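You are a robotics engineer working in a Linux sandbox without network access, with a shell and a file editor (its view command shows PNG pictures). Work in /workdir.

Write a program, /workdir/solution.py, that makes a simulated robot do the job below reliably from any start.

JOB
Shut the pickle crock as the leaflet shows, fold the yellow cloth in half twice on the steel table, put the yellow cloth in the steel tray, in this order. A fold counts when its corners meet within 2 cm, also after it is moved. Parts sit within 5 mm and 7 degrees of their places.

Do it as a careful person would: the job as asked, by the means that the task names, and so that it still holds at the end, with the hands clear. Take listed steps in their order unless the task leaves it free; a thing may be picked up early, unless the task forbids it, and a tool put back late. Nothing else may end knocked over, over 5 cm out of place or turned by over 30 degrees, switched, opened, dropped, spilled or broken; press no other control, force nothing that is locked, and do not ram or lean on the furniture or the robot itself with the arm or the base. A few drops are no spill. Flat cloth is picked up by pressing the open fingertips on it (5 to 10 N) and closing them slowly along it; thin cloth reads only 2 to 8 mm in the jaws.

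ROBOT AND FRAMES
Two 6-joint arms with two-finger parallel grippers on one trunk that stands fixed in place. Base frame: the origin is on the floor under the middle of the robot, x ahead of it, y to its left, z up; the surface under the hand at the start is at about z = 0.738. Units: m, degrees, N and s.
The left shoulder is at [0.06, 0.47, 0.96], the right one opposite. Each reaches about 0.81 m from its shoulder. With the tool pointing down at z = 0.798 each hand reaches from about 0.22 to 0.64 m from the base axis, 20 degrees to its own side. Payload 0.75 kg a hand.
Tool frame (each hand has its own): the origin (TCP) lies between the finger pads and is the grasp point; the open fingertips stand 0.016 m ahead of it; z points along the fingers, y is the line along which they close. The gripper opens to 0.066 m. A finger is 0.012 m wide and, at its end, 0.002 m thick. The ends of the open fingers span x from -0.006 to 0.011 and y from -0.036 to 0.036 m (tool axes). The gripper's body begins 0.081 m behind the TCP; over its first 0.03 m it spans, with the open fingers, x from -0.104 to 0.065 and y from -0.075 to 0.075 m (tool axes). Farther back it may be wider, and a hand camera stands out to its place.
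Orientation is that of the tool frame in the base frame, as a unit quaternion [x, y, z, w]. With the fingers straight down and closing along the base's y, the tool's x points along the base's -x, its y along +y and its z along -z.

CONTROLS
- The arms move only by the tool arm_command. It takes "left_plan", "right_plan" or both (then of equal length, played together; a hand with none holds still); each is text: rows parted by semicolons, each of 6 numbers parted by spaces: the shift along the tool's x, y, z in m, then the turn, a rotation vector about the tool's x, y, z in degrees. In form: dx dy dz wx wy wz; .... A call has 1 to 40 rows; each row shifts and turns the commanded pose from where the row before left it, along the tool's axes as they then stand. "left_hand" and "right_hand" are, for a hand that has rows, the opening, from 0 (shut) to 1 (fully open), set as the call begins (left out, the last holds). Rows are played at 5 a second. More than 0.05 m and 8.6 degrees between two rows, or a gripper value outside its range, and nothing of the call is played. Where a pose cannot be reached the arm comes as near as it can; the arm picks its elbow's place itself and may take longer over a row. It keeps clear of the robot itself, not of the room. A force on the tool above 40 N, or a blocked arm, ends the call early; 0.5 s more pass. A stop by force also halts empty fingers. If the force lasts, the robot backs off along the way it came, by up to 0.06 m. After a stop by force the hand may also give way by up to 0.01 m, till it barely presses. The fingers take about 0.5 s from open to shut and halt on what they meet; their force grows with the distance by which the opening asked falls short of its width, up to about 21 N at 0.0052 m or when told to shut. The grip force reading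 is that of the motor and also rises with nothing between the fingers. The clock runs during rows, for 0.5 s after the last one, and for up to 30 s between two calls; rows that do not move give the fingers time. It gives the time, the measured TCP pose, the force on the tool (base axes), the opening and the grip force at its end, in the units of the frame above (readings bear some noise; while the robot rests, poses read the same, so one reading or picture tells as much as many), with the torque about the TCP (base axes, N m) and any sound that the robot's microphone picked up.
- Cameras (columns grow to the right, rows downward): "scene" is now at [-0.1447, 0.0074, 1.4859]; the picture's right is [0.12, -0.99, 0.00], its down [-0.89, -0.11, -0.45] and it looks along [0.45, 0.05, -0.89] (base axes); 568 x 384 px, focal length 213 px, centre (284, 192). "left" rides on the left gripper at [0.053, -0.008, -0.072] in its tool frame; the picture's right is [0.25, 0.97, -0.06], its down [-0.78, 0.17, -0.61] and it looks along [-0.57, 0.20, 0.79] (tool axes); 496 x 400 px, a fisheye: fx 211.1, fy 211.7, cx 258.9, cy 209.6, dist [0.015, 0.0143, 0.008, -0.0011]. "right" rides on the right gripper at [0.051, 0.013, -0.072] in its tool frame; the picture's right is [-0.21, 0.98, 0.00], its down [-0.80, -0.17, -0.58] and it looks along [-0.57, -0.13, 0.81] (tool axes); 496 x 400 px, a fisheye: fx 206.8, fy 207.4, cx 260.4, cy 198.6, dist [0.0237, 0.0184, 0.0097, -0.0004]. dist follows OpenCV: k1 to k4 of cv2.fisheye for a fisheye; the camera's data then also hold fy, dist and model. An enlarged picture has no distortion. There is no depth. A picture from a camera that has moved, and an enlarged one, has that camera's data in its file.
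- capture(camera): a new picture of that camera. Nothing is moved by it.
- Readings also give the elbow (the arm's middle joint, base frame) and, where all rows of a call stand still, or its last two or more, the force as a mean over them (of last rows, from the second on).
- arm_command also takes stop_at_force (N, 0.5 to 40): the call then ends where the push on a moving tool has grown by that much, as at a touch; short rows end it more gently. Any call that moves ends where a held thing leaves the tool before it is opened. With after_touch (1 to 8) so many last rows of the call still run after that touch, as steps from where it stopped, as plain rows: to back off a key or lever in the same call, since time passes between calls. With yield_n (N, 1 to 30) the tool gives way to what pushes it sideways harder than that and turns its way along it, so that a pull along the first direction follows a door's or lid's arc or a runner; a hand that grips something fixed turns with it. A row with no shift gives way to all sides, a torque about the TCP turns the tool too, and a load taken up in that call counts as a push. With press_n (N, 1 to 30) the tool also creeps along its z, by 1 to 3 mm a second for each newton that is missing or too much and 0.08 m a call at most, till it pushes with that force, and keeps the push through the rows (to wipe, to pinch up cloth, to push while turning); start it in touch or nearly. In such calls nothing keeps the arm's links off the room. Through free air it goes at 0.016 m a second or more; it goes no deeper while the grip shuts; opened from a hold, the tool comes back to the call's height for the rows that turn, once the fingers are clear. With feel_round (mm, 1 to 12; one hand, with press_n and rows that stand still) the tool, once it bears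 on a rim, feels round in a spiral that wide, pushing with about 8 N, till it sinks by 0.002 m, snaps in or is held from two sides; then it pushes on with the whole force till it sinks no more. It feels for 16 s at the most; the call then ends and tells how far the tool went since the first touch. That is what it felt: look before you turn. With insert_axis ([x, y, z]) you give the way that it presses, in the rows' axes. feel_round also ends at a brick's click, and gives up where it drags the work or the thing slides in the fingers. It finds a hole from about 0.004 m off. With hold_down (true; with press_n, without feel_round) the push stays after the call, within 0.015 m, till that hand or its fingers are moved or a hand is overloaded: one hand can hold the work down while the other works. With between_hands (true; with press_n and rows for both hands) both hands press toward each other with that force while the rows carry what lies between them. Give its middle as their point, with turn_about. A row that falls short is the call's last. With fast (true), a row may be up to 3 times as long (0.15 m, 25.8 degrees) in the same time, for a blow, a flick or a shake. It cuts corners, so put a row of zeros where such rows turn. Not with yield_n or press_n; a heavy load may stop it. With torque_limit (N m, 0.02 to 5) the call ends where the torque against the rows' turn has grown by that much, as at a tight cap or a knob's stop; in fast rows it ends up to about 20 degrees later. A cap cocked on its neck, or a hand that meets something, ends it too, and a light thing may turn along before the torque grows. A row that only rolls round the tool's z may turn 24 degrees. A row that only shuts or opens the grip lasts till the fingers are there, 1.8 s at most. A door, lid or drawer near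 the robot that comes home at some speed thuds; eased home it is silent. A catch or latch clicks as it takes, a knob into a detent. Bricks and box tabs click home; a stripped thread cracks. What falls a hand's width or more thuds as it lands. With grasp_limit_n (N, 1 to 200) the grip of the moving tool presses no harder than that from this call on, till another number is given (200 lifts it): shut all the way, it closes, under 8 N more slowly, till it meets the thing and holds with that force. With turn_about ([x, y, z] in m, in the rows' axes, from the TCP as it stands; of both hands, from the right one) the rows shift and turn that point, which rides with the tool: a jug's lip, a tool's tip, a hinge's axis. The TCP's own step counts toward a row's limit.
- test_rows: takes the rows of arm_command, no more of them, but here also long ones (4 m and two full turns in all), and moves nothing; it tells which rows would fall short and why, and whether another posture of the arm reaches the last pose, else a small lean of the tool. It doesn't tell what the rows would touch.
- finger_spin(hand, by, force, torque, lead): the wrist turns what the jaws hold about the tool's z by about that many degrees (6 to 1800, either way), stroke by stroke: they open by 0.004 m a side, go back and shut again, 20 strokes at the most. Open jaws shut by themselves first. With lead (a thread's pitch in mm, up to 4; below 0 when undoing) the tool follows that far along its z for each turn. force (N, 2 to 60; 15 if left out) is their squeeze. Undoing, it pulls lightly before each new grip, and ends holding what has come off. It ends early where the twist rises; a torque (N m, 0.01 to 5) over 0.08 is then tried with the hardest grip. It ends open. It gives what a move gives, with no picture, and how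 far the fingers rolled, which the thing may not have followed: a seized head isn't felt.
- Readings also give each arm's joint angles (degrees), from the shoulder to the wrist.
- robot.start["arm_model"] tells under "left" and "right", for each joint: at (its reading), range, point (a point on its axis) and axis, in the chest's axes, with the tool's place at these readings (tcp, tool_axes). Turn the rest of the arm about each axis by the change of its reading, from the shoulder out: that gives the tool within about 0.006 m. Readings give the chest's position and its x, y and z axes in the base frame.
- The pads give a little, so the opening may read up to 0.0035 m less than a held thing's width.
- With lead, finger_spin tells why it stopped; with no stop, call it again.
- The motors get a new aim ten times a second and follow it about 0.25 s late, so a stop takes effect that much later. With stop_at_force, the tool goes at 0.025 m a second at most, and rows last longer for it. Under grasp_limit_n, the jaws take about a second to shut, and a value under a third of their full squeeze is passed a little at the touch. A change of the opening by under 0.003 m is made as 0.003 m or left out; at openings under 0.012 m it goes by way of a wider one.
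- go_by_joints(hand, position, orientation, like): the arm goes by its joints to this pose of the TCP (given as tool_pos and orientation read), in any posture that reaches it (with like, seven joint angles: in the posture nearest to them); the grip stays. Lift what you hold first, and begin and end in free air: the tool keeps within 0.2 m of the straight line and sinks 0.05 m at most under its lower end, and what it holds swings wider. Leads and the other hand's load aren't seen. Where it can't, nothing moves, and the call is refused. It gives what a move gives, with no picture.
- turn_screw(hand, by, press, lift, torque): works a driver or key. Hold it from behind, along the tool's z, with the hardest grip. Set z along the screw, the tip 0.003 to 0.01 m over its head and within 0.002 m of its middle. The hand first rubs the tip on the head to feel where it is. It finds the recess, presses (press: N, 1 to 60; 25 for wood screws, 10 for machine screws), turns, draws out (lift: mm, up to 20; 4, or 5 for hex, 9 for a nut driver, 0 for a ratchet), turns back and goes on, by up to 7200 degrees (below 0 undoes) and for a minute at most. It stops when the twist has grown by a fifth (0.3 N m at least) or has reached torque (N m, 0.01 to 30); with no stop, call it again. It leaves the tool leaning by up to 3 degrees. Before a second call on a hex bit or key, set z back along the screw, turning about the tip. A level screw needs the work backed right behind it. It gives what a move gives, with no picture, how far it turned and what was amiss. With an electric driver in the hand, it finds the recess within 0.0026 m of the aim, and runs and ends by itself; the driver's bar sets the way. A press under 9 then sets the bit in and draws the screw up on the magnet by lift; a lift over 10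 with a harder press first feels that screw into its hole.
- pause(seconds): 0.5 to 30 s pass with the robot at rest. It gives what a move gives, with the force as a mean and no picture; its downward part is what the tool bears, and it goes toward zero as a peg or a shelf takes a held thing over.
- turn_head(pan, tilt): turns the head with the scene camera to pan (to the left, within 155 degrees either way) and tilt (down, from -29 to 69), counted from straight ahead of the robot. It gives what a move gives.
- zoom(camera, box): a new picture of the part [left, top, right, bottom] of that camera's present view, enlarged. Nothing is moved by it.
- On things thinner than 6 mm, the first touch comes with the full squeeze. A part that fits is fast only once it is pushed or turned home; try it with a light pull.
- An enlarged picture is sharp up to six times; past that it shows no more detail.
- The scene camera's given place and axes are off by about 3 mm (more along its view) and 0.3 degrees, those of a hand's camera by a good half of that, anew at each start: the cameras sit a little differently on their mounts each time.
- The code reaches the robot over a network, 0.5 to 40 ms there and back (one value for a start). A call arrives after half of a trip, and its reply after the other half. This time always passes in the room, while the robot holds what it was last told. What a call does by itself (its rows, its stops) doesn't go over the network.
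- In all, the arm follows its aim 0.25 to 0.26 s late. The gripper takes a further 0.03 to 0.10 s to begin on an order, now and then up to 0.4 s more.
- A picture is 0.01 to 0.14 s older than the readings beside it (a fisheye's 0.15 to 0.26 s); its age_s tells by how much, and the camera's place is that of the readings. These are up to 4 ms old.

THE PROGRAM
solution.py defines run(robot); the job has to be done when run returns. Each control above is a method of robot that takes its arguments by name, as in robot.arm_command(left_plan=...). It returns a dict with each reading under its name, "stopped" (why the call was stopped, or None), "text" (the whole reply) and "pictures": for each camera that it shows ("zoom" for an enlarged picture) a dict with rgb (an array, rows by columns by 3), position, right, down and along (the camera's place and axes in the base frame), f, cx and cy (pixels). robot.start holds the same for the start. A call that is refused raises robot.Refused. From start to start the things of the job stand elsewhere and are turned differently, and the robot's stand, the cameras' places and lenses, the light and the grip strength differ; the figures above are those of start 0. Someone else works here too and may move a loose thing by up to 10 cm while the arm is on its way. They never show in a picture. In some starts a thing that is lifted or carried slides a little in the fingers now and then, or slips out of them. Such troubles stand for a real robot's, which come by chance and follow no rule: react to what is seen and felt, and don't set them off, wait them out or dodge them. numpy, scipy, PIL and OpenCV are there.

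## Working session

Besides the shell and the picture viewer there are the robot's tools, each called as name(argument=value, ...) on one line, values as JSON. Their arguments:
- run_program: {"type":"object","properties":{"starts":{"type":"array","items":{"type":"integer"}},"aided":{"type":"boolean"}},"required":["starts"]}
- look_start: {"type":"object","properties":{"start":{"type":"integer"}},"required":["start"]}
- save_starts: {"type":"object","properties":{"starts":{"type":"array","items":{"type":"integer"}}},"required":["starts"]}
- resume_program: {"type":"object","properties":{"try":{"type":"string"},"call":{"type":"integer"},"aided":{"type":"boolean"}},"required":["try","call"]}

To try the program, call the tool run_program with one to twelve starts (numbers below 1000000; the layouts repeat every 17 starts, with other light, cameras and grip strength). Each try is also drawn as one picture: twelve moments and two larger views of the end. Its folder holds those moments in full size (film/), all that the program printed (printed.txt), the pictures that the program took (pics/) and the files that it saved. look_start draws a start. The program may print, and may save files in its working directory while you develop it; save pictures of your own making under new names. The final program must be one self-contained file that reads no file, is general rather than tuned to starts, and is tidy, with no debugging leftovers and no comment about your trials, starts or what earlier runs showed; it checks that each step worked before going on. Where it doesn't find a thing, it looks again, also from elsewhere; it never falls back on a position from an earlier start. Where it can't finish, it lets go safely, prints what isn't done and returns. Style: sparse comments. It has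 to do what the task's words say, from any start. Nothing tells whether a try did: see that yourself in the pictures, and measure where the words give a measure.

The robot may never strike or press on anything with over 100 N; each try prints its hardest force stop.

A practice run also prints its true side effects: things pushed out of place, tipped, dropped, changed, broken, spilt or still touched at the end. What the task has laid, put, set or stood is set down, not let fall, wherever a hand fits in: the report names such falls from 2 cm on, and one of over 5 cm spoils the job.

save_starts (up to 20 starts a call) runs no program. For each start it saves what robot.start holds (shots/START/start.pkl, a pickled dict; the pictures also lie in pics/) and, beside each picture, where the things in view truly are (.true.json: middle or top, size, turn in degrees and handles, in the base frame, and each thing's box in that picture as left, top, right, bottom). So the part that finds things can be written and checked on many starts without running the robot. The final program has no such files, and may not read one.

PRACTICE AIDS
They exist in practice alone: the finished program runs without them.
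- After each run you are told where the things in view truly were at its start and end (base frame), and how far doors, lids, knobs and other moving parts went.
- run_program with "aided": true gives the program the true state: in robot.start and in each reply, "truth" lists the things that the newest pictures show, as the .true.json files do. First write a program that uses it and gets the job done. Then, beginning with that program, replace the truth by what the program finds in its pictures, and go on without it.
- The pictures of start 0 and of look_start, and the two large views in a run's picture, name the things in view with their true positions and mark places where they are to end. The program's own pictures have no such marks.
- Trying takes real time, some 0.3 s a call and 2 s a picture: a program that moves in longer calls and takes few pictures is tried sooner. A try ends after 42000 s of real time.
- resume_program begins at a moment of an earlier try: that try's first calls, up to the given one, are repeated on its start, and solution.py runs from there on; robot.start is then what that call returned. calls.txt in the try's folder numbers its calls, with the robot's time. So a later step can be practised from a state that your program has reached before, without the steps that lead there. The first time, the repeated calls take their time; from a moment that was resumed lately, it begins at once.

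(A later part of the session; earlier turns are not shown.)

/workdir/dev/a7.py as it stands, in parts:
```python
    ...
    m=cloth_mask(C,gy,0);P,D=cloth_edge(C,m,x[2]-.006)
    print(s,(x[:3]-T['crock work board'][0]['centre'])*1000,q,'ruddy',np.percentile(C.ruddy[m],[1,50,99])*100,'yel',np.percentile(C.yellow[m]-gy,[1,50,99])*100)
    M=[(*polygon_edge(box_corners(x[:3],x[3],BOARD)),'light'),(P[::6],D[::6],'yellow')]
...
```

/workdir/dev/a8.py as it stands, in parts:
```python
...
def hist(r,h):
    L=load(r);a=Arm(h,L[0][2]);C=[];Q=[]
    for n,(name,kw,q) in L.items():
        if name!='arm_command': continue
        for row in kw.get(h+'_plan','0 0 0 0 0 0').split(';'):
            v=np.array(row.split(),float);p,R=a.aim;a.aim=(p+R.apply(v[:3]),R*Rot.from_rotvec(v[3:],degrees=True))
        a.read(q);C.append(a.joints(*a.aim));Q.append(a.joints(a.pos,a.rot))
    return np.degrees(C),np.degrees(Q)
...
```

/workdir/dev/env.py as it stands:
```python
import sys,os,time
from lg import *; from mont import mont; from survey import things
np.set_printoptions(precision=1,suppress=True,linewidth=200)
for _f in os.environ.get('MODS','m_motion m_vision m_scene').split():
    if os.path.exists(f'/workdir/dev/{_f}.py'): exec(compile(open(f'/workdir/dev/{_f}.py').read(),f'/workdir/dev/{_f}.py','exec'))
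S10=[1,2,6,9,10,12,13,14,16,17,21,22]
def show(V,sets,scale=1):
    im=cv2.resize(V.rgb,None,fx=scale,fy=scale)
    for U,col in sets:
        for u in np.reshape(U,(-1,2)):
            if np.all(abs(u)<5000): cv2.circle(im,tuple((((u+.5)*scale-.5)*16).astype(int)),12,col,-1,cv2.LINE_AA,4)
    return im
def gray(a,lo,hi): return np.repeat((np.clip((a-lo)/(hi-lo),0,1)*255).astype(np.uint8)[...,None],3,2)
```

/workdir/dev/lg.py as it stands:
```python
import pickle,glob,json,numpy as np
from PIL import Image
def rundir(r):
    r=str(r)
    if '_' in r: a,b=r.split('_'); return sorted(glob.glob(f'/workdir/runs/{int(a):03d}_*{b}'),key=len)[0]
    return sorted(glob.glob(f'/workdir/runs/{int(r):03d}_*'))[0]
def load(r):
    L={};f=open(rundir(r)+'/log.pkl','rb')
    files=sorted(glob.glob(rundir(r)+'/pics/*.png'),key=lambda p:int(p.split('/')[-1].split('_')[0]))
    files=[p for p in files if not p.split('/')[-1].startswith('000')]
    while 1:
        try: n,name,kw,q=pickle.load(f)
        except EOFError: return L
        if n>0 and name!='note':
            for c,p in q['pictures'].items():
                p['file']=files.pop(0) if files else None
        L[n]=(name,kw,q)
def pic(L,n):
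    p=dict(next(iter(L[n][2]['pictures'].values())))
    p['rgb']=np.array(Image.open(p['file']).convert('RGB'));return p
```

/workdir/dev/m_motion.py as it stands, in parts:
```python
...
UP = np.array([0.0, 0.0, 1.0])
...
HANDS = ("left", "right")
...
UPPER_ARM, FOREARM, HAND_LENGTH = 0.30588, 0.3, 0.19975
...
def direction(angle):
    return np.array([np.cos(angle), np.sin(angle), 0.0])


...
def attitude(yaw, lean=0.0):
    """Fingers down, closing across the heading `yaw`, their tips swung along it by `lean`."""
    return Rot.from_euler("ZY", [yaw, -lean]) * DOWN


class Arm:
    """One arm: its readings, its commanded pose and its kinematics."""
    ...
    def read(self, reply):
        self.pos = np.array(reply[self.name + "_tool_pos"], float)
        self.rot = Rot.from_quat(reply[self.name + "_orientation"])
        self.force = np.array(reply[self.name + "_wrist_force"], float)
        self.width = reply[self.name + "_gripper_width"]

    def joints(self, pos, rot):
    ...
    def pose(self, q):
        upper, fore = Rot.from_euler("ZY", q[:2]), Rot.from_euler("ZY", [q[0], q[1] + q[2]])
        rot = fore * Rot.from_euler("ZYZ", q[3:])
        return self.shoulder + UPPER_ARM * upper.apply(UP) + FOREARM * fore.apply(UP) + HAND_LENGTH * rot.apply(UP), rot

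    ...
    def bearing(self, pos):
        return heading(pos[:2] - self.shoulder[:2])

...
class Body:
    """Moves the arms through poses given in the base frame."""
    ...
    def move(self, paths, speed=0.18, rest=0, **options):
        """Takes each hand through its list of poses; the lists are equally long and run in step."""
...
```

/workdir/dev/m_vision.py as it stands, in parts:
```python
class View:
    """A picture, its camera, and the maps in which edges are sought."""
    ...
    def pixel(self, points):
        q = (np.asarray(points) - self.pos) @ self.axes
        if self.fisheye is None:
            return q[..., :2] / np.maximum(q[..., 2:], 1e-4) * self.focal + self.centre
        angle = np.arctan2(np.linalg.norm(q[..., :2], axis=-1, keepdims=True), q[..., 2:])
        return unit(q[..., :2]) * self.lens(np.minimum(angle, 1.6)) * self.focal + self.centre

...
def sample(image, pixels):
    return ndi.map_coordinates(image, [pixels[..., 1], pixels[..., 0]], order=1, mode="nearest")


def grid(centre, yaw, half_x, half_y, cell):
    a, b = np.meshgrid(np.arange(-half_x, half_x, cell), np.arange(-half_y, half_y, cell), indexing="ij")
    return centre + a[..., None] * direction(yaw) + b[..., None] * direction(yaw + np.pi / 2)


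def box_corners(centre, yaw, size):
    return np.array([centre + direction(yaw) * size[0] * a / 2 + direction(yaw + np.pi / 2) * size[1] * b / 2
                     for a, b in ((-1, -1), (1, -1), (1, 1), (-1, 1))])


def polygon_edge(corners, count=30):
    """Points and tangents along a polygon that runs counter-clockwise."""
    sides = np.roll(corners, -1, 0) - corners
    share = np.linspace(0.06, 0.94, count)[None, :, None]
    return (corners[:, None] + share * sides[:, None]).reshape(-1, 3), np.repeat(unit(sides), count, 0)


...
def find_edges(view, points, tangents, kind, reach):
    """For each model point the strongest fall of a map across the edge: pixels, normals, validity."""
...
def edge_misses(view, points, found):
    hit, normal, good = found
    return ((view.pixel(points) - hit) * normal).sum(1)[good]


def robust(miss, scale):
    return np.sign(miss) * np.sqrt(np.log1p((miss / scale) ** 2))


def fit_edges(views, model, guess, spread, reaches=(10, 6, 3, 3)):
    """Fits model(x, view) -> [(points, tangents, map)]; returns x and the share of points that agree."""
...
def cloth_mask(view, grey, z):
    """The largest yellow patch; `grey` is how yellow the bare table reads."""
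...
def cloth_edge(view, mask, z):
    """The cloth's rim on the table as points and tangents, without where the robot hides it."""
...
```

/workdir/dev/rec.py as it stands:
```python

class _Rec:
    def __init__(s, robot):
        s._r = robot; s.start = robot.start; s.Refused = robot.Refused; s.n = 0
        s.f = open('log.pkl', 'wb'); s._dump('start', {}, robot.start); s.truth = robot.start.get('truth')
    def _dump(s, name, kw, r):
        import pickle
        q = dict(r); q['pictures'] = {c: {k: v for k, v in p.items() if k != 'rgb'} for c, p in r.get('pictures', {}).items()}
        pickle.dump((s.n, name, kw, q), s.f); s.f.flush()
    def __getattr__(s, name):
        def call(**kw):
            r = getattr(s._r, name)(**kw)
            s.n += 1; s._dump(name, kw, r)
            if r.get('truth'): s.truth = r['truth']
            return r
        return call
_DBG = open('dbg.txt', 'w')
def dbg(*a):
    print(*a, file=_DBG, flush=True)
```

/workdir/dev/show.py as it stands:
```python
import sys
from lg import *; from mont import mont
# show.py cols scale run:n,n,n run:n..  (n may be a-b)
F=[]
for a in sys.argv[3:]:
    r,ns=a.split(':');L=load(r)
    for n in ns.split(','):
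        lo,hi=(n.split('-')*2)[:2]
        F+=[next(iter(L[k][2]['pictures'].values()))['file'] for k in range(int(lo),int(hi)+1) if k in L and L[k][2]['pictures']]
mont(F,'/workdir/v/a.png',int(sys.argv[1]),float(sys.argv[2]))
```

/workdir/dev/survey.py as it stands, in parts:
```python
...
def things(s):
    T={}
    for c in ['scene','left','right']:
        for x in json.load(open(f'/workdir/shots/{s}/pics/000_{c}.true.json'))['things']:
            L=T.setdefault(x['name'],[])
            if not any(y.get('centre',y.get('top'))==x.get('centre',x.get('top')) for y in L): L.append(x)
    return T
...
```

View /workdir/v/a.png

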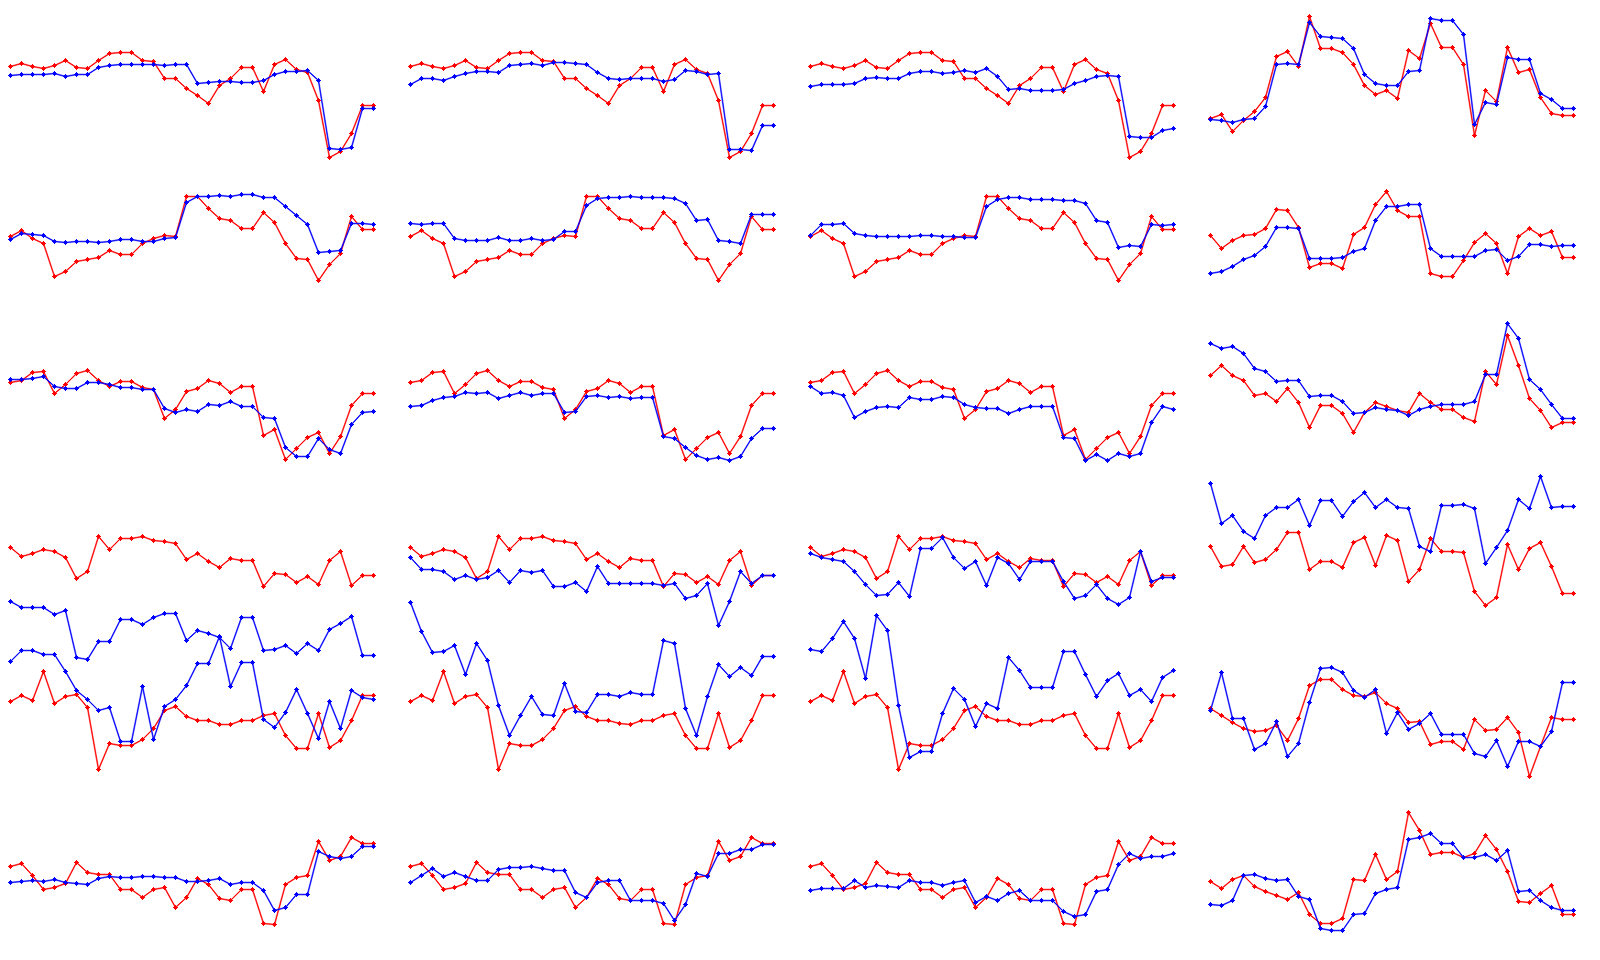

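```bash
cd /workdir/dev; cat > a9.py <<'E'
from a8 import *
np.set_printoptions(precision=2)
for r,h in(('11_0','left'),('11_4','right')):
    L=load(r);C,Q=hist(r,h)
    J=np.array([q[h+'_joint angles'] for n,(name,kw,q) in L.items() if name=='arm_command'])
    for i in (0,40): print(Q[i],J[i])
    for j in range(6):
        s=np.sign(np.corrcoef(J[2:32,j],Q[2:32,j])[0,1]);d=(Q[:,j]-s*J[:,j]);print(j,s,'%.2f %.2f | %.2f %.2f'%(d[:33].mean(),d[:33].std(),d[35:].mean(),d[35:].std()))
        if j in(3,4): print(' c',C[:22,j]-C[0,j]);print(' j',s*(J[:22,j]-J[0,j]))
print(L[0][2]['arm_model']['left'])
print(L[5][2]['text'])
E
python a9.py
```

```text
[-13.91  43.43  58.4   -0.39  78.47   0.3 ] [13.9 32.2  0.  69.6  0.4 78.6 -0.3]
[-48.29  38.67  76.47   0.74  66.34  -4.04] [48.3 27.5  0.  87.7 -0.7 66.3  3.9]
0 -1.0 -0.00 0.04 | 0.00 0.03
1 1.0 11.17 0.05 | 11.18 0.05
2 nan nan nan | nan nan
3 1.0 -69.32 0.75 | -86.47 0.90
 c [ 0.   -0.07 -0.05 -0.02 -0.03 -0.08 -0.23 -0.17  0.07 -0.02  0.06  0.06  0.08  0.05  0.04  0.03 -0.09 -0.04 -0.1  -0.15 -0.08 -0.1 ]
 j [ 0.   0.   0.   0.  -0.3 -0.3 -0.3 -0.1 -0.1 -0.1 -0.1 -0.1 -0.3 -0.3 -1.  -1.  -1.  -1.  -0.8 -0.8 -0.8 -0.8]
4 -1.0 78.80 0.24 | 66.09 0.29
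 c [ 0.    0.05  0.01  0.26 -0.02  0.04  0.06 -0.05 -0.58 -0.36 -0.38 -0.38 -0.32 -0.23 -0.08 -0.04 -0.13 -0.17 -0.16 -0.19 -0.2  -0.16]
 j [-0.  -0.  -0.  -0.  -0.1 -0.1 -0.4 -0.4 -0.3 -0.3 -0.1 -0.1 -0.1 -0.1 -0.1 -0.1 -0.3 -0.2 -0.2 -0.2 -0.3 -0.1]
5 -1.0 78.62 0.34 | 62.33 0.43
[13.54 42.85 59.74  0.77 77.91 -0.76] [13.5 31.6  0.  70.9  0.9 77.9 -0.8]
[50.35 38.02 76.14  0.28 65.83  3.57] [50.4 26.8  0.  87.4  0.3 65.9  3.5]
0 1.0 0.01 0.03 | -0.01 0.04
1 1.0 11.23 0.04 | 11.22 0.03
2 nan nan nan | nan nan
3 1.0 -68.96 0.69 | -86.90 0.85
 c [ 0.    0.01  0.05 -0.06  0.04 -0.06  0.13  0.12  0.19  0.15  0.18  0.18 -0.08 -0.24 -0.09  0.19  0.25  0.19  0.09  0.11  0.18  0.15]
 j [ 0.  -0.1 -0.3  0.2  0.2  0.2  0.3  0.3  0.  -0.1 -0.5 -0.6 -1.3 -2.  -2.  -1.2 -0.8 -0.6 -1.2 -1.2 -1.2 -1.2]
4 -1.0 78.94 0.21 | 66.07 0.28
 c [ 0.    0.13 -0.06 -0.44 -0.31 -0.38 -0.39 -0.28 -0.24 -0.19 -0.26 -0.26  0.15  0.02  0.03  0.14 -0.21 -0.47 -0.36 -0.34 -0.31 -0.22]
 j [-0.  -0.2 -0.2 -0.1 -0.1 -0.1 -0.3 -0.4 -0.4 -0.4 -0.3 -0.3 -0.3 -0.  -0.  -0.4 -0.4 -0.4 -0.4 -0.4 -0.4 -0.4]
5 1.0 -78.81 0.48 | -62.37 0.69
{'at': [17.13, 1.27, 0.0, 96.0, 0.07, 83.96, 16.98], 'range': [[-175.0, 175.0], [-104.0, 70.0], [0.0, 0.0], [2.0, 178.0], [-175.0, 175.0], [-105.0, 126.0], [-175.0, 175.0]], 'point': [[0.06, 0.47, -0.048], [0.06, 0.47, 0.0], [0.06, 0.47, 0.0], [0.1233, 0.4505, 0.2986], [0.3129, 0.3921, 0.2733], [0.4077, 0.3628, 0.2606], [0.4055, 0.3634, 0.1559]], 'axis': [[0.0, 0.0, -1.0], [0.2945, 0.9556, 0.0], [0.0, 0.0, 0.0], [0.2945, 0.9556, 0.0], [-0.948, 0.2922, 0.1265], [0.2944, 0.9557, -0.0012], [0.0208, -0.0052, 0.9998]], 'slides': [False, False, False, False, False, False, False], 'tcp': [0.4036, 0.3639, 0.0609], 'tool_axes': [[-0.9998, 0.0017, 0.0201], [0.0018, 1.0, 0.0051], [-0.0201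, 0.0052, -0.9998]]}
clock: 6.7
left_tool_pos: [0.5522, 0.346, 0.9249]
left_orientation: [0.125, 0.992, -0.002, 0.004]
left_wrist_force: [4.5, -0.8, -1.3]
left_ft_torque: [-0.04, 0.04, -0.07]
left_gripper_width: 0.066
left_grip_force: 0.0
left_joint angles: [14.1, 32.4, 0.0, 68.4, 0.1, 78.7, -0.2]
left_elbow: [0.265, 0.4191, 1.1809]
right_tool_pos: [0.5406, -0.3417, 0.909]
right_orientation: [-0.136, 0.991, 0.007, -0.016]
right_wrist_force: [-3.2, -0.8, 0.3]
right_ft_torque: [0.01, -0.06, -0.07]
right_gripper_width: 0.066
right_grip_force: 0.0
right_joint angles: [14.5, 32.7, 0.0, 71.1, 1.0, 77.9, -1.3]
right_elbow: [0.2649, -0.417, 1.18]
left joints allow a turn about the tool's z of: [170.0, -170.0]
right joints allow a turn about the tool's z of: [170.0, -170.0]
chest position: [-0.0001, -0.0, 0.96]
chest axes: [[1.0, 0.0, 0.0], [0.0, 1.0, 0.0], [0.0, 0.0, 1.0]]
head pan, tilt: [2.4, 50.9]
numpy/lib/_function_base_impl.py:3065: RuntimeWarning: invalid value encountered in divide
  c /= stddev[:, None]
numpy/lib/_function_base_impl.py:3066: RuntimeWarning: invalid value encountered in divide
  c /= stddev[None, :]
```

```bash
cd /workdir/dev; cat > a10.py <<'E'
from env import *
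O=pickle.load(open('cal.pkl','rb'))
for s in (1,9,10,12,13,21):
  L=load(f'10_{s}')
  for h in HANDS:
    print(s,h)
    for tcp,q,y,qq in O[s,h]: print('   ',tcp*100,y[:3]*1000,np.degrees(y[3:]),np.degrees(Rot.from_quat(q).inv().apply(y[3:])),'%.2f'%qq)
  if s==10: break
E
python a10.py
```

```text
1 left
    [ 45.9  20.2 101.8] [ 4.8 -6.3 -2.6] [ 1.1 -2.4 -2.1] [-1.8 -2.   2.1] 0.47
    [36.4 12.  93.2] [  0.8 -11.7  -5. ] [ 1.  -3.4 -2.8] [-3.4 -1.   2.8] 0.65
    [54.9 17.  95. ] [ 5.7 -7.7 -0.9] [ 1.2 -1.5 -1.4] [-0.7 -1.7  1.4] 0.35
    [59.8 16.7 88.5] [  4.6 -12.3  -6.8] [ 1.5 -3.8 -2.8] [-1.7 -2.6  3.9] 0.28
    [45.  32.6 94.7] [ 5.  -5.  -3.5] [ 1.2 -1.7 -3.1] [-1.3 -1.7  3.1] 0.25
    [33.1 19.7 88.4] [  2.1 -11.5  -3.1] [ 1.4 -2.5 -3.6] [-0.9 -2.7  3.6] 0.45
    [41.8 16.9 88.1] [  0.3 -11.7  -3.6] [ 1.5 -3.3 -2.9] [-3.2  0.9  3.2] 0.55
1 right
    [ 45.8 -20.  102. ] [ 4.3 -7.1  6.4] [-0.9  0.3  3.9] [ 0.8  0.6 -3.9] 0.55
    [ 36.2 -11.8  93.2] [  5.8 -12.7   1.6] [-0.5  0.7  4. ] [-0.3  0.8 -4. ] 0.55
    [ 54.9 -16.8  95.1] [ 5.3 -8.2  1.8] [-1.3 -0.3  3.8] [ 1.1 -0.7 -3.8] 0.29
    [ 59.8 -16.7  88.7] [ 4.3 -7.9  2.3] [-2.9 -1.2  3.4] [ 1.4  0.3 -4.4] 0.29
    [ 44.9 -32.7  94.5] [ 2.6 -7.1  6.5] [-1.5  0.2  3.4] [ 1.6  0.3 -3.3] 0.16
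    [ 33.3 -19.9  88.6] [  3.1 -10.1   3.5] [-1.1  0.4  3.6] [ 1.1  0.3 -3.6] 0.29
    [ 41.7 -16.8  88.1] [  5.5 -14.7   0.2] [-0.3  0.3  4.3] [-0.7  0.3 -4.3] 0.52
9 left
    [ 45.9  20.5 102.1] [-2.1 -1.1 -0.5] [-2.   1.1  3. ] [ 2.3  0.5 -3. ] 0.59
    [36.1 12.1 93.1] [-1.5 -2.5 -0.1] [-1.1  1.6  3.8] [ 1.9 -0.1 -3.8] 0.61
    [54.9 16.8 94.9] [1.8 2.4 1.2] [-2.6  1.5  2.4] [ 2.1  2.2 -2.4] 0.24
    [59.8 16.8 88.8] [-3.4  4.1  3.2] [-2.5  0.6  4. ] [ 0.6 -0.7 -4.6] 0.24
    [45.  32.7 94.4] [ 0.3 -4.  -1.2] [-2.3  0.7  3.3] [ 2.3  0.6 -3.2] 0.28
    [33.3 19.8 88.4] [-0.5 -5.3  0.1] [-1.   1.6  4.3] [ 0.6  1.7 -4.3] 0.28
    [41.7 16.9 88.1] [ 0.4 -1.4 -1.6] [-1.6  1.3  4. ] [ 1.2 -1.4 -4.1] 0.43
9 right
    [ 46.  -20.  102.2] [ 4.8 -4.9  2.9] [-2.3 -0.6  0.9] [ 2.4  0.1 -0.9] 0.40
    [ 36.1 -12.   92.7] [ 2.5 -6.1 -1.3] [-1.6 -0.9  1.6] [ 1.7  0.9 -1.6] 0.55
    [ 54.8 -16.8  95.1] [ 4.7 -4.6 -2.9] [-2.6 -0.9  0.5] [ 2.2 -1.6 -0.5] 0.30
    [ 59.7 -16.8  88.7] [ 2.  -4.6  0.7] [-3.3 -1.4  1.6] [ 2.6  0.3 -3. ] 0.18
    [ 45.  -32.7  94.5] [ 5.9 -7.3 -2.1] [-2.8 -0.5  1.5] [ 2.8 -0.5 -1.5] 0.21
    [ 33.3 -20.   88.5] [ 6.7 -5.6 -2.7] [-2.  -0.5  2.1] [ 1.9 -0.9 -2.1] 0.41
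    [ 41.6 -16.9  88.2] [  6.3 -10.1  -2.4] [-1.6  0.5  2. ] [-0.4  1.7 -1.9] 0.40
10 left
    [ 46.   20.  101.6] [ 1.6  5.5 -0.8] [-2.6  1.   0.8] [ 2.8  0.2 -0.7] 0.65
    [36.3 11.6 93.1] [ 4.5  4.6 -3.7] [-1.4  2.   1.9] [ 2.4 -0.1 -1.9] 0.59
    [54.6 16.8 95.2] [ 8.   5.1 -1.6] [-2.5  1.8 -0.9] [2.  2.4 0.9] 0.48
    [59.7 16.7 88.5] [10.2  5.   0.2] [-1.7  0.7  2.1] [ 0.8 -0.2 -2.7] 0.23
    [45.4 32.9 94.5] [ 6.8  6.1 -3.4] [-3.3  1.1  1.9] [ 3.3  1.1 -1.9] 0.31
    [32.9 20.2 88.5] [ 4.2  4.2 -3.5] [-1.4  1.7  2.7] [ 1.   2.  -2.7] 0.65
    [41.7 17.2 87.9] [ 8.3  4.6 -1.4] [-1.8  1.7  2.4] [ 1.8 -1.5 -2.6] 0.43
10 right
    [ 45.9 -19.9 102.1] [2.3 1.1 2.5] [ 1.9 -1.8 -1. ] [-1.3 -2.3  1. ] 0.45
    [ 36.2 -11.9  92.9] [5.9 3.9 1.2] [ 1.8 -0.7 -1.1] [-0.4 -1.9  1. ] 0.44
    [ 54.7 -17.   94.8] [4.8 7.1 5.1] [ 2.2 -3.7  0.6] [-3.2 -2.9 -0.6] 0.23
    [ 59.6 -16.6  88.7] [4.6 3.9 3.5] [ 1.4 -2.7 -1.4] [ 0.6 -3.   1.2] 0.27
    [ 44.9 -32.8  94.5] [3.6 2.8 3.7] [ 1.  -1.9 -1.6] [-1.1 -1.9  1.6] 0.15
    [ 33.3 -19.7  88.4] [9.4 4.5 0.8] [ 1.6 -0.5 -1.2] [-1.6 -0.2  1.2] 0.14
    [ 41.5 -16.8  88.2] [ 7.7  3.8 -0.2] [ 1.9 -1.  -1.2] [ 0.8 -2.   1.1] 0.44
```

```bash
cd /workdir/dev; cat > a11.py <<'E'
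from env import *
O=pickle.load(open('cal.pkl','rb'))
BOARD=(.33,.21,.008)
def true_pose(a,pos,rot,x):
    q=a.joints(pos,rot);dq=x[:6].copy()
    dq[1]+=x[15]*(np.sin(q[1])-.5);dq[2]+=x[16]*(np.sin(q[1]+q[2])-1);dq[4]+=x[17]*np.sin(q[1]+q[2]+q[4])
    p,R=a.pose(q+dq)
    p0,_=a.pose(q);
    J=a.pose(a.joints(np.array([.45,.2*a.side,.9]),attitude(-.5*a.side))+x[:6]);J0=np.array([.45,.2*a.side,.9])
    return p+R.apply(x[9:12])+x[12:15],R*Rot.from_rotvec(x[6:9])
SP={'full':[.03]*6+[.03]*3+[.008]*3+[.006]*3+[.02]*3,
    'joints':[.03]*6+[1e-5]*3+[1e-6]*3+[.006]*3+[1e-5]*3,
    'j+rot':[.02]*6+[.04]*3+[1e-6]*3+[.006]*3+[1e-5]*3,
    'j+rot+tr':[.03]*6+[.04]*3+[.008]*3+[.006]*3+[1e-5]*3,}
for s in (1,9,10,12,21):
    L=load(f'10_{s}');W=View(pic(L,4));B=View(pic(L,5));C=View(pic(L,6));T=things(s)
    g=W.pixel(grid(np.array([.5,0,.74]),0,.3,.5,.01));gy=np.median(sample(W.yellow,g));tb=T['crock work board'][0]
    x,q=fit_edges([B],lambda x,v:[(*polygon_edge(box_corners(x[:3],x[3],BOARD)),'light')],[*tb['centre'],np.radians(tb['yaw']+90)],[.03,.03,.03,.1])
    m=cloth_mask(C,gy,0);P,D=cloth_edge(C,m,x[2]-.006)
    M=[(*polygon_edge(box_corners(x[:3],x[3],BOARD)),'light'),(P[::10],D[::10],'yellow')]
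    print(s,'scene err',(x[:3]-tb['centre']-[0,0,.004])*1000)
    for h in HANDS:
      a=Arm(h,L[0][2]);VS=[];k=0
      for n,(name,kw,q) in L.items():
        if 'left_tool_pos' in q: a.read(q)
        if name=='capture' and kw['camera']==h:
            V=View(pic(L,n));V.tool=(a.pos,a.rot);V.mount=(a.rot.inv().apply(V.pos-a.pos),a.rot.inv().as_matrix()@V.axes)
            y=O[s,h][k][2];k+=1;E=Rot.from_rotvec(y[3:]).as_matrix();V.axes=E@V.axes;V.pos=a.pos+y[:3]+E@(V.pos-a.pos)
            V.found=[find_edges(V,*e,4) for e in M];VS.append(V)
      for key,sp in SP.items():
        sp=np.array(sp)
        def miss(x):
            out=[]
            for V in VS:
                p,R=true_pose(a,*V.tool,x);V.pos=p+R.apply(V.mount[0]);V.axes=R.as_matrix()@V.mount[1]
                out.append(np.concatenate([edge_misses(V,e[0],f) for e,f in zip(M,V.found)]))
            return out
        u=least_squares(lambda u:np.r_[np.concatenate(miss(u*sp))/3,u],np.zeros(len(sp)),max_nfev=6).x
        u=least_squares(lambda u:np.r_[robust(np.concatenate(miss(u*sp)),1.),u],u,max_nfev=10).x;y=u*sp
        print(' ',h[0],'%-9s'%key,' '.join('%.2f'%np.median(abs(m)) for m in miss(y)),np.degrees(y[:6]),np.degrees(y[6:9]),y[9:12]*1000,y[12:15]*1000,np.degrees(y[15:]))
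E
time python a11.py
```

```text
1 scene err [ 1.1 -9.2  3. ]
  l full      0.61 0.31 0.69 0.68 0.52 0.45 0.33 [-0.4  0.9 -0.4  2.5 -1.3  0.9] [-0.  -0.   0.9] [-0.   0.7 -0.4] [ -3.7 -11.6   3. ] [-0.5 -0.8 -0.8]
  l joints    0.54 0.51 0.67 1.34 0.65 0.54 0.51 [-0.  -0.   0.4  2.4 -1.3  2.1] [-0. -0.  0.] [-0.  0.  0.] [ -2.4 -14.1   0.2] [-0. -0. -0.]
  l j+rot     0.56 0.47 0.56 1.25 0.79 0.53 0.66 [-0.1 -0.1  0.5  2.3 -1.3  0.4] [-0.2 -0.1  1.7] [-0.  0.  0.] [ -1.7 -13.8  -0.2] [-0. -0. -0.]
  l j+rot+tr  0.55 0.29 0.73 0.56 0.56 0.46 0.41 [-0.2  0.4  0.3  2.4 -1.7  0.7] [-0.1  0.1  1.2] [-0.9  0.6  5.5] [ -4.  -12.6   8.3] [-0. -0. -0.]
  r full      0.64 0.38 0.35 0.77 0.38 0.23 0.32 [ 0.1  0.4  0.4  0.1  0.  -2.1] [-0.3 -0.1 -2.1] [-0.6  0.6  1.2] [  9.3 -14.    8. ] [-0.2 -0.9 -0.1]
  r joints    0.62 0.40 0.72 0.90 0.35 0.39 1.13 [ 0.1  0.2  1.2  0.4 -0.6 -4.3] [-0. -0. -0.] [-0.  0.  0.] [ 12.5 -13.5   8.9] [-0. -0. -0.]
  r j+rot     0.62 0.34 0.50 0.90 0.46 0.33 0.58 [ 0.  -0.1  0.8  0.2  0.1 -0.9] [-0.4 -0.2 -3.5] [-0.  0.  0.] [ 11.9 -13.3   4.2] [-0. -0. -0.]
  r j+rot+tr  0.62 0.36 0.44 0.76 0.45 0.33 0.40 [ 0.   0.2  0.9  0.2 -0.3 -1.5] [-0.2 -0.  -2.7] [-1.5  0.4  2.6] [  9.4 -13.6  10.1] [-0. -0.  0.]
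9 scene err [ 0.4 -5.8 -2.5]
  l full      0.44 0.35 0.81 0.87 0.70 0.37 0.47 [ 1.4  0.5 -0.4 -2.4  0.4 -0.9] [ 0.  -0.  -0.9] [ 1.7 -1.3 -2.8] [-0.4 -5.  -0.8] [-0.4 -0.8 -0.5]
  l joints    0.44 0.37 0.63 0.91 0.79 0.62 0.49 [ 1.3  0.   0.2 -2.4  0.2 -2. ] [ 0.  0. -0.] [ 0. -0. -0.] [ 0.3 -6.1  1.6] [0. 0. 0.]
  l j+rot     0.49 0.35 0.75 0.99 0.90 0.46 0.60 [ 1.3 -0.1  0.2 -2.3  0.1 -0.4] [ 0.1  0.2 -1.5] [ 0. -0.  0.] [-1.  -6.1  0.3] [-0. -0. -0.]
  l j+rot+tr  0.46 0.36 0.81 0.99 0.72 0.43 0.52 [ 1.4  0.1  0.1 -2.3  0.1 -0.7] [ 0.   0.1 -1.2] [ 1.1 -0.9  1. ] [-0.4 -5.8  2.3] [-0. -0. -0.]
  r full      0.80 0.53 0.43 0.93 0.24 0.41 0.55 [ 0.3  1.1 -1.3 -1.9  0.3 -0.5] [-0.2  0.1 -0.5] [-1.2  3.3  4.1] [ -1.1 -12.6   4.6] [-0.7 -1.6  0.1]
  r joints    0.84 0.71 0.89 0.85 0.49 0.85 1.58 [ 0.4  0.7  0.1 -1.3 -0.4 -1.2] [-0. -0. -0.] [-0.  0.  0.] [  5.  -11.1   3.1] [-0. -0. -0.]
  r j+rot     0.83 0.74 0.41 0.73 0.67 0.71 0.63 [-0.2  0.1 -0.1 -1.8  0.4 -0.3] [-0.7 -0.2 -1.2] [-0.  0.  0.] [ 1.7 -5.6 -1.8] [-0. -0. -0.]
  r j+rot+tr  0.83 0.53 0.39 1.03 0.40 0.62 0.62 [ 0.3  0.3 -0.1 -1.8 -0.2 -0.4] [-0.1  0.4 -0.7] [-3.2  2.9  4.7] [ -1.  -11.1   3.6] [-0. -0.  0.]
10 scene err [5.7 0.9 1.1]
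  l full      0.58 0.45 0.69 0.51 1.03 0.39 0.52 [ 1.4 -0.1  0.4 -3.5  0.1  0.3] [-0.2 -0.1  0.3] [ 1.7 -0.3  8.7] [11.2  3.9  8.3] [ 0.3 -0.8  0. ]
  l joints    0.50 0.45 0.76 2.00 1.12 0.47 0.80 [ 1.6 -0.2  0.6 -3.4  0.   0.6] [-0.  0.  0.] [0. 0. 0.] [8.6 1.9 0. ] [-0. -0. -0.]
  l j+rot     0.54 0.38 0.60 1.85 1.11 0.49 0.59 [ 1.4 -0.   0.5 -3.6 -0.2  0.1] [-0.3  0.2  0.4] [0. 0. 0.] [9.8 4.2 0.6] [-0. -0. -0.]
  l j+rot+tr  0.52 0.40 0.68 0.55 1.15 0.33 0.50 [ 1.4  0.1  0.4 -3.5 -0.1  0.2] [-0.2 -0.1  0.4] [ 1.7 -0.   8.8] [10.8  4.3 10.2] [ 0. -0.  0.]
  r full      0.74 0.33 2.13 0.54 0.52 0.20 0.44 [-0.1  0.  -0.5  0.9 -0.9  0.3] [-0.2 -0.2  0.3] [0.8 0.5 5. ] [ 7.  -2.4  3.8] [-1.5  0.5  1.8]
  r joints    0.72 0.25 3.52 0.46 0.52 0.38 0.64 [-0.1 -0.4  0.1  0.9 -1.2  0.8] [-0. -0.  0.] [-0.  0. -0.] [ 7.  -0.9 -1.1] [-0.  0.  0.]
  r j+rot     0.70 0.47 2.68 0.53 0.59 0.27 0.51 [-0.2 -1.1  0.4  0.7 -1.1  0.1] [-0.4 -0.1  0.5] [-0.  0. -0.] [ 6.5  1.1 -5.3] [-0.  0.  0.]
  r j+rot+tr  0.78 0.33 2.32 0.53 0.58 0.28 0.68 [-0.3 -1.5  0.9  0.9 -1.4  0.2] [-0.1  0.2  0.3] [-1.2  1.2 -3.1] [ 6.9  0.7 -9.6] [-0.  0.  0.]
12 scene err [-2.9  1.9 -4.8]
  l full      0.49 0.36 0.53 1.03 0.51 0.34 0.58 [ 1.8 -0.7  0.5 -3.8 -0.9  0.5] [0.5 0.2 0.5] [ 0.4  1.3 -2.8] [-4.6  0.1 -7.1] [-0.8 -0.2 -0. ]
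  l joints    0.66 0.35 0.76 0.76 0.59 0.42 0.48 [ 1.9 -1.1  1.  -4.1 -1.   1.2] [0. 0. 0.] [ 0. -0. -0.] [-3.7 -0.5 -5.8] [-0. -0.  0.]
  l j+rot     0.49 0.36 0.53 0.78 0.44 0.38 0.50 [ 2.  -1.3  1.1 -4.  -1.1  0.2] [0.2 0.2 1. ] [-0.  0. -0.] [-4.2 -0.7 -6.6] [-0. -0.  0.]
  l j+rot+tr  0.42 0.34 0.50 0.96 0.44 0.38 0.64 [ 1.9 -1.5  1.2 -3.9 -1.   0.4] [0.4 0.3 0.7] [-0.7  1.  -1.6] [-4.1 -1.1 -9.3] [-0. -0.  0.]
  r full      0.71 0.30 0.59 0.62 0.89 0.51 0.34 [ 1.4  3.1 -3.2 -1.3  2.5 -0.6] [-0.  -0.1 -0.6] [-0.2 -1.2 -0.3] [  9.3 -13.4   5.5] [ 0.9 -2.4 -1.7]
  r joints    1.05 0.40 0.92 1.39 0.91 2.26 0.56 [ 1.3  3.6 -4.1 -1.2  2.9 -1.4] [ 0. -0. -0.] [-0. -0.  0.] [  8.2 -15.6   4.8] [ 0. -0. -0.]
  r j+rot     0.99 0.47 1.30 1.52 1.27 0.43 0.60 [ 1.   3.1 -2.7 -1.   2.3 -0.3] [ 0.4 -0.2 -1.4] [-0. -0.  0.] [  9.3 -11.3   7.2] [ 0. -0. -0.]
  r j+rot+tr  0.84 0.47 0.61 0.69 1.27 0.56 0.35 [ 1.5  4.  -3.5 -1.4  2.2 -0.4] [-0.4 -0.3 -0.8] [ 0.7 -3.1  8.9] [  7.8 -14.3  19.4] [ 0. -0. -0.]
21 scene err [-2.7  3.4  5.3]
  l full      0.50 0.30 0.59 0.79 0.57 0.32 0.66 [ 1.1 -0.4  0.2 -2.3 -0.1  1.3] [ 0.1 -0.1  1.3] [ 2.1  1.2 -1.1] [-4.6  2.2  2.8] [-0.3  0.  -0.1]
  l joints    0.53 0.31 0.62 0.68 0.56 0.31 1.03 [ 1.3 -1.   0.8 -2.3 -0.2  2.7] [-0.  0.  0.] [ 0.  0. -0.] [-5.4  1.2  1.5] [0. 0. 0.]
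  l j+rot     0.53 0.33 0.51 0.74 0.59 0.45 0.69 [ 1.3 -0.8  0.7 -2.3 -0.4  0.5] [-0.1  0.3  2.2] [ 0.  0. -0.] [-5.8  2.3  2.7] [ 0. -0.  0.]
  l j+rot+tr  0.51 0.33 0.60 0.75 0.63 0.38 0.59 [ 1.1 -0.8  0.5 -2.3 -0.1  0.9] [0.1 0.  1.7] [ 1.7  1.2 -0.1] [-4.3  1.8  2.2] [-0. -0. -0.]
  r full      0.40 0.25 0.77 0.35 0.40 0.26 0.44 [ 0.5  1.7 -1.8 -1.2  3.2  0.1] [-0.1 -0.3  0.1] [-1.9 -0.7 -2.3] [5.3 0.3 8.2] [-0.5 -1.6 -1.1]
  r joints    0.75 0.52 1.22 1.45 0.36 0.88 0.69 [ 0.8  0.7 -0.8 -1.2  2.6  0.4] [ 0. -0.  0.] [-0. -0.  0.] [ 9.  -0.6  6.2] [-0. -0. -0.]
  r j+rot     0.69 0.49 1.46 1.67 0.35 0.41 0.51 [ 0.6  0.5 -0.8 -1.1  3.3  0. ] [ 0.  -0.7  0.2] [-0. -0.  0.] [10.7  2.   4. ] [-0. -0. -0.]
  r j+rot+tr  0.55 0.28 0.84 0.39 0.34 0.35 0.49 [ 0.6  1.  -0.8 -1.2  2.4  0.1] [-0.2 -0.1  0.1] [-2.3 -2.2  7.9] [ 6.  -0.3 16. ] [-0. -0. -0.]
real	0m26.415s
user	0m50.490s
sys	0m0.116s
```

```bash
cd /workdir/dev
python show.py 4 0.7 10_1:5 10_2:5 10_6:5 10_9:5 10_10:5 10_12:5 10_13:5 10_14:5 10_16:5 10_17:5 10_21:5 10_22:5
```

```text
(no output)
```

View /workdir/v/a.png

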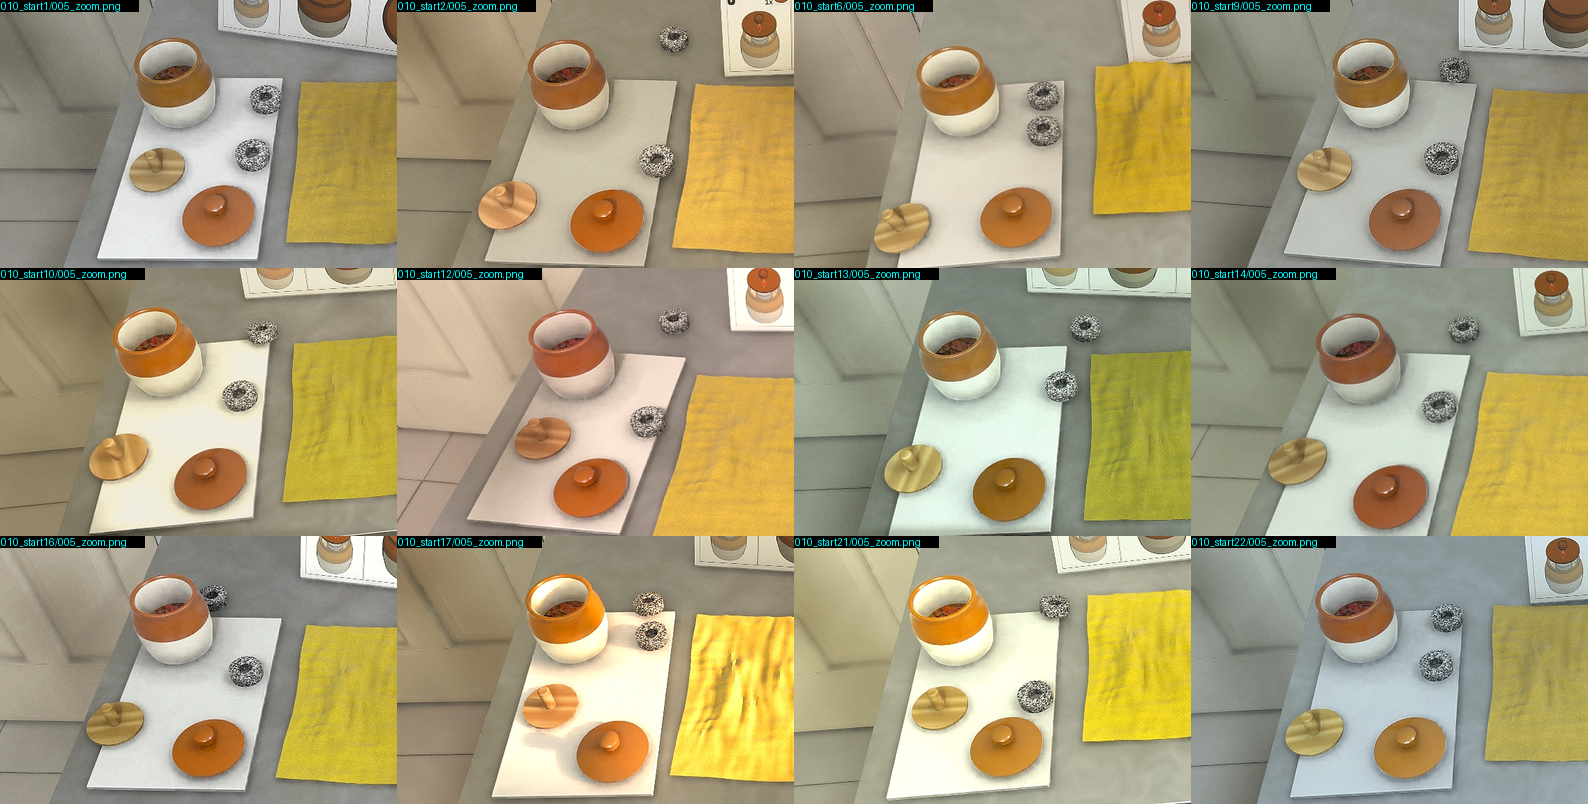

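```bash
cd /workdir/dev; cat > t7.py <<'E'

np.set_printoptions(precision=1,suppress=True,linewidth=200,sign=' ',floatmode='fixed')
def run(robot):
    robot=_Rec(robot);b=Body(robot)
    rng=np.random.default_rng(1)
    for P,lean in [([.55,.35,.88],0),([.62,.33,.88],0),([.36,.2,.87],0),([.45,.4,.88],0)]:
        G={};S={};O={h:[] for h in HANDS}
        for h in HANDS:
            a=b.arm[h];p=np.array(P)*[1,a.side,1]+[0,0,.06];G[h]=(p,attitude(a.bearing(p)));S[h]=direction(a.bearing(p)+np.pi/2)
        def note(tag,off=0):
            for h in HANDS:
                d=(b.arm[h].pos-G[h][0]-off)*1000;O[h].append(f'{tag}{np.array([d@np.cross(S[h],UP),d@S[h],d[2]])}')
        A={h:G[h][0] for h in HANDS}
        for i in range(4):
            b.move({h:[(A[h]+.025*UP-.008*S[h],G[h][1])] for h in HANDS})
            b.move({h:[(A[h]+z*UP+y*S[h],G[h][1]) for y,z in((-.003,.025),(.0015,.02),(.0015,.012),(0,.005),(0,0))] for h in HANDS},rest=1);note('')
            A={h:A[h]+G[h][0]-b.arm[h].pos for h in HANDS}
        for i in range(3):
            b.move({h:[(b.arm[h].aim[0]-.015*UP,G[h][1])] for h in HANDS},speed=.03,rest=1);note('d',-UP*.015*(i+1))
        for h in HANDS: dbg(h[0],*O[h]);O[h]=[]
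        for i in range(5):
            d=rng.normal(size=3)*[.0015,.0015,0];P0={h:b.arm[h].pos for h in HANDS}
            E=Rot.from_rotvec(np.cross(-UP,d)/HAND_LENGTH)
            b.move({h:[(b.arm[h].aim[0]+d,E*b.arm[h].aim[1])] for h in HANDS},rest=1)
            for h in HANDS: O[h].append(f'{d[:2]*1000}>{(b.arm[h].pos-P0[h])[:2]*1000}')
        for h in HANDS: dbg('  w',*O[h])
E
cat m_motion.py rec.py t7.py > ../solution.py
```

```text
(no output)
```

run_program(starts=[0,4], aided=true)

```text
start 0: the program ran to its end; ended at 80 s after 64 calls; force stops 0; side effects: none; picture: runs/012_start0/film.png
truly, at the start (base frame, m): wooden disc middle [0.398, 0.345, 0.767], turned -89.0 degrees; stone ring middle [0.528, 0.217, 0.755], turned -78.0 degrees; stone ring middle [0.599, 0.233, 0.752], turned -84.0 degrees; crock lid middle [0.32, 0.242, 0.767], turned -89.0 degrees; yellow cloth middle [0.428, -0.04, 0.739], its own corners [[0.29, 0.163, 0.739], [0.27, -0.233, 0.743], [0.568, -0.244, 0.739], [0.584, 0.153, 0.739]], 100% lying open; steel table top [0.585, -0.041, 0.738], turned -89.0 degrees; cloth tray top [0.464, -0.397, 0.742], turned -103.0 degrees; crock work board middle [0.423, 0.291, 0.742], turned -89.0 degrees; pickle crock middle [0.525, 0.335, 0.796], turned -89.0 degrees
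truly, at the end (base frame, m): wooden disc middle [0.398, 0.345, 0.767], turned -89.0 degrees; stone ring middle [0.528, 0.217, 0.755], turned -78.0 degrees; stone ring middle [0.599, 0.233, 0.752], turned -84.0 degrees; crock lid middle [0.32, 0.242, 0.767], turned -89.0 degrees; yellow cloth middle [0.428, -0.04, 0.739], its own corners [[0.29, 0.163, 0.739], [0.27, -0.233, 0.743], [0.568, -0.244, 0.739], [0.584, 0.153, 0.739]], 100% lying open; steel table top [0.585, -0.041, 0.738], turned -89.0 degrees; cloth tray top [0.464, -0.397, 0.742], turned -103.0 degrees; pickle crock middle [0.525, 0.335, 0.796], turned -89.0 degrees; steel tray middle [0.464, -0.397, 0.749], turned -103.0 degrees; crock work board middle [0.423, 0.291, 0.742], turned -89.0 degrees

start 4: the program ran to its end; ended at 81 s after 64 calls; force stops 0; side effects: none; picture: runs/012_start4/film.png
truly, at the start (base frame, m): wooden disc middle [0.449, 0.383, 0.765], turned -85.0 degrees; stone ring middle [0.465, 0.249, 0.753], turned 122.0 degrees; stone ring middle [0.652, 0.248, 0.751], turned 105.0 degrees; crock lid middle [0.379, 0.274, 0.765], turned -85.0 degrees; yellow cloth middle [0.555, -0.011, 0.737], its own corners [[0.394, 0.175, 0.737], [0.422, -0.221, 0.741], [0.719, -0.196, 0.737], [0.687, 0.2, 0.737]], 100% lying open; steel table top [0.664, 0.012, 0.736], turned -85.0 degrees; cloth tray top [0.581, -0.352, 0.74], turned -100.0 degrees; crock work board middle [0.478, 0.33, 0.74], turned -85.0 degrees; pickle crock middle [0.576, 0.382, 0.794], turned -85.0 degrees
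truly, at the end (base frame, m): wooden disc middle [0.449, 0.383, 0.765], turned -85.0 degrees; stone ring middle [0.465, 0.249, 0.753], turned 122.0 degrees; stone ring middle [0.652, 0.248, 0.751], turned 105.0 degrees; crock lid middle [0.379, 0.274, 0.765], turned -85.0 degrees; yellow cloth middle [0.555, -0.011, 0.737], its own corners [[0.394, 0.175, 0.737], [0.422, -0.221, 0.741], [0.719, -0.196, 0.737], [0.687, 0.2, 0.737]], 100% lying open; steel table top [0.664, 0.012, 0.736], turned -85.0 degrees; cloth tray top [0.581, -0.352, 0.74], turned -100.0 degrees; pickle crock middle [0.576, 0.382, 0.794], turned -85.0 degrees; crock work board middle [0.478, 0.33, 0.74], turned -85.0 degrees; steel tray middle [0.581, -0.352, 0.747], turned -100.0 degrees
```

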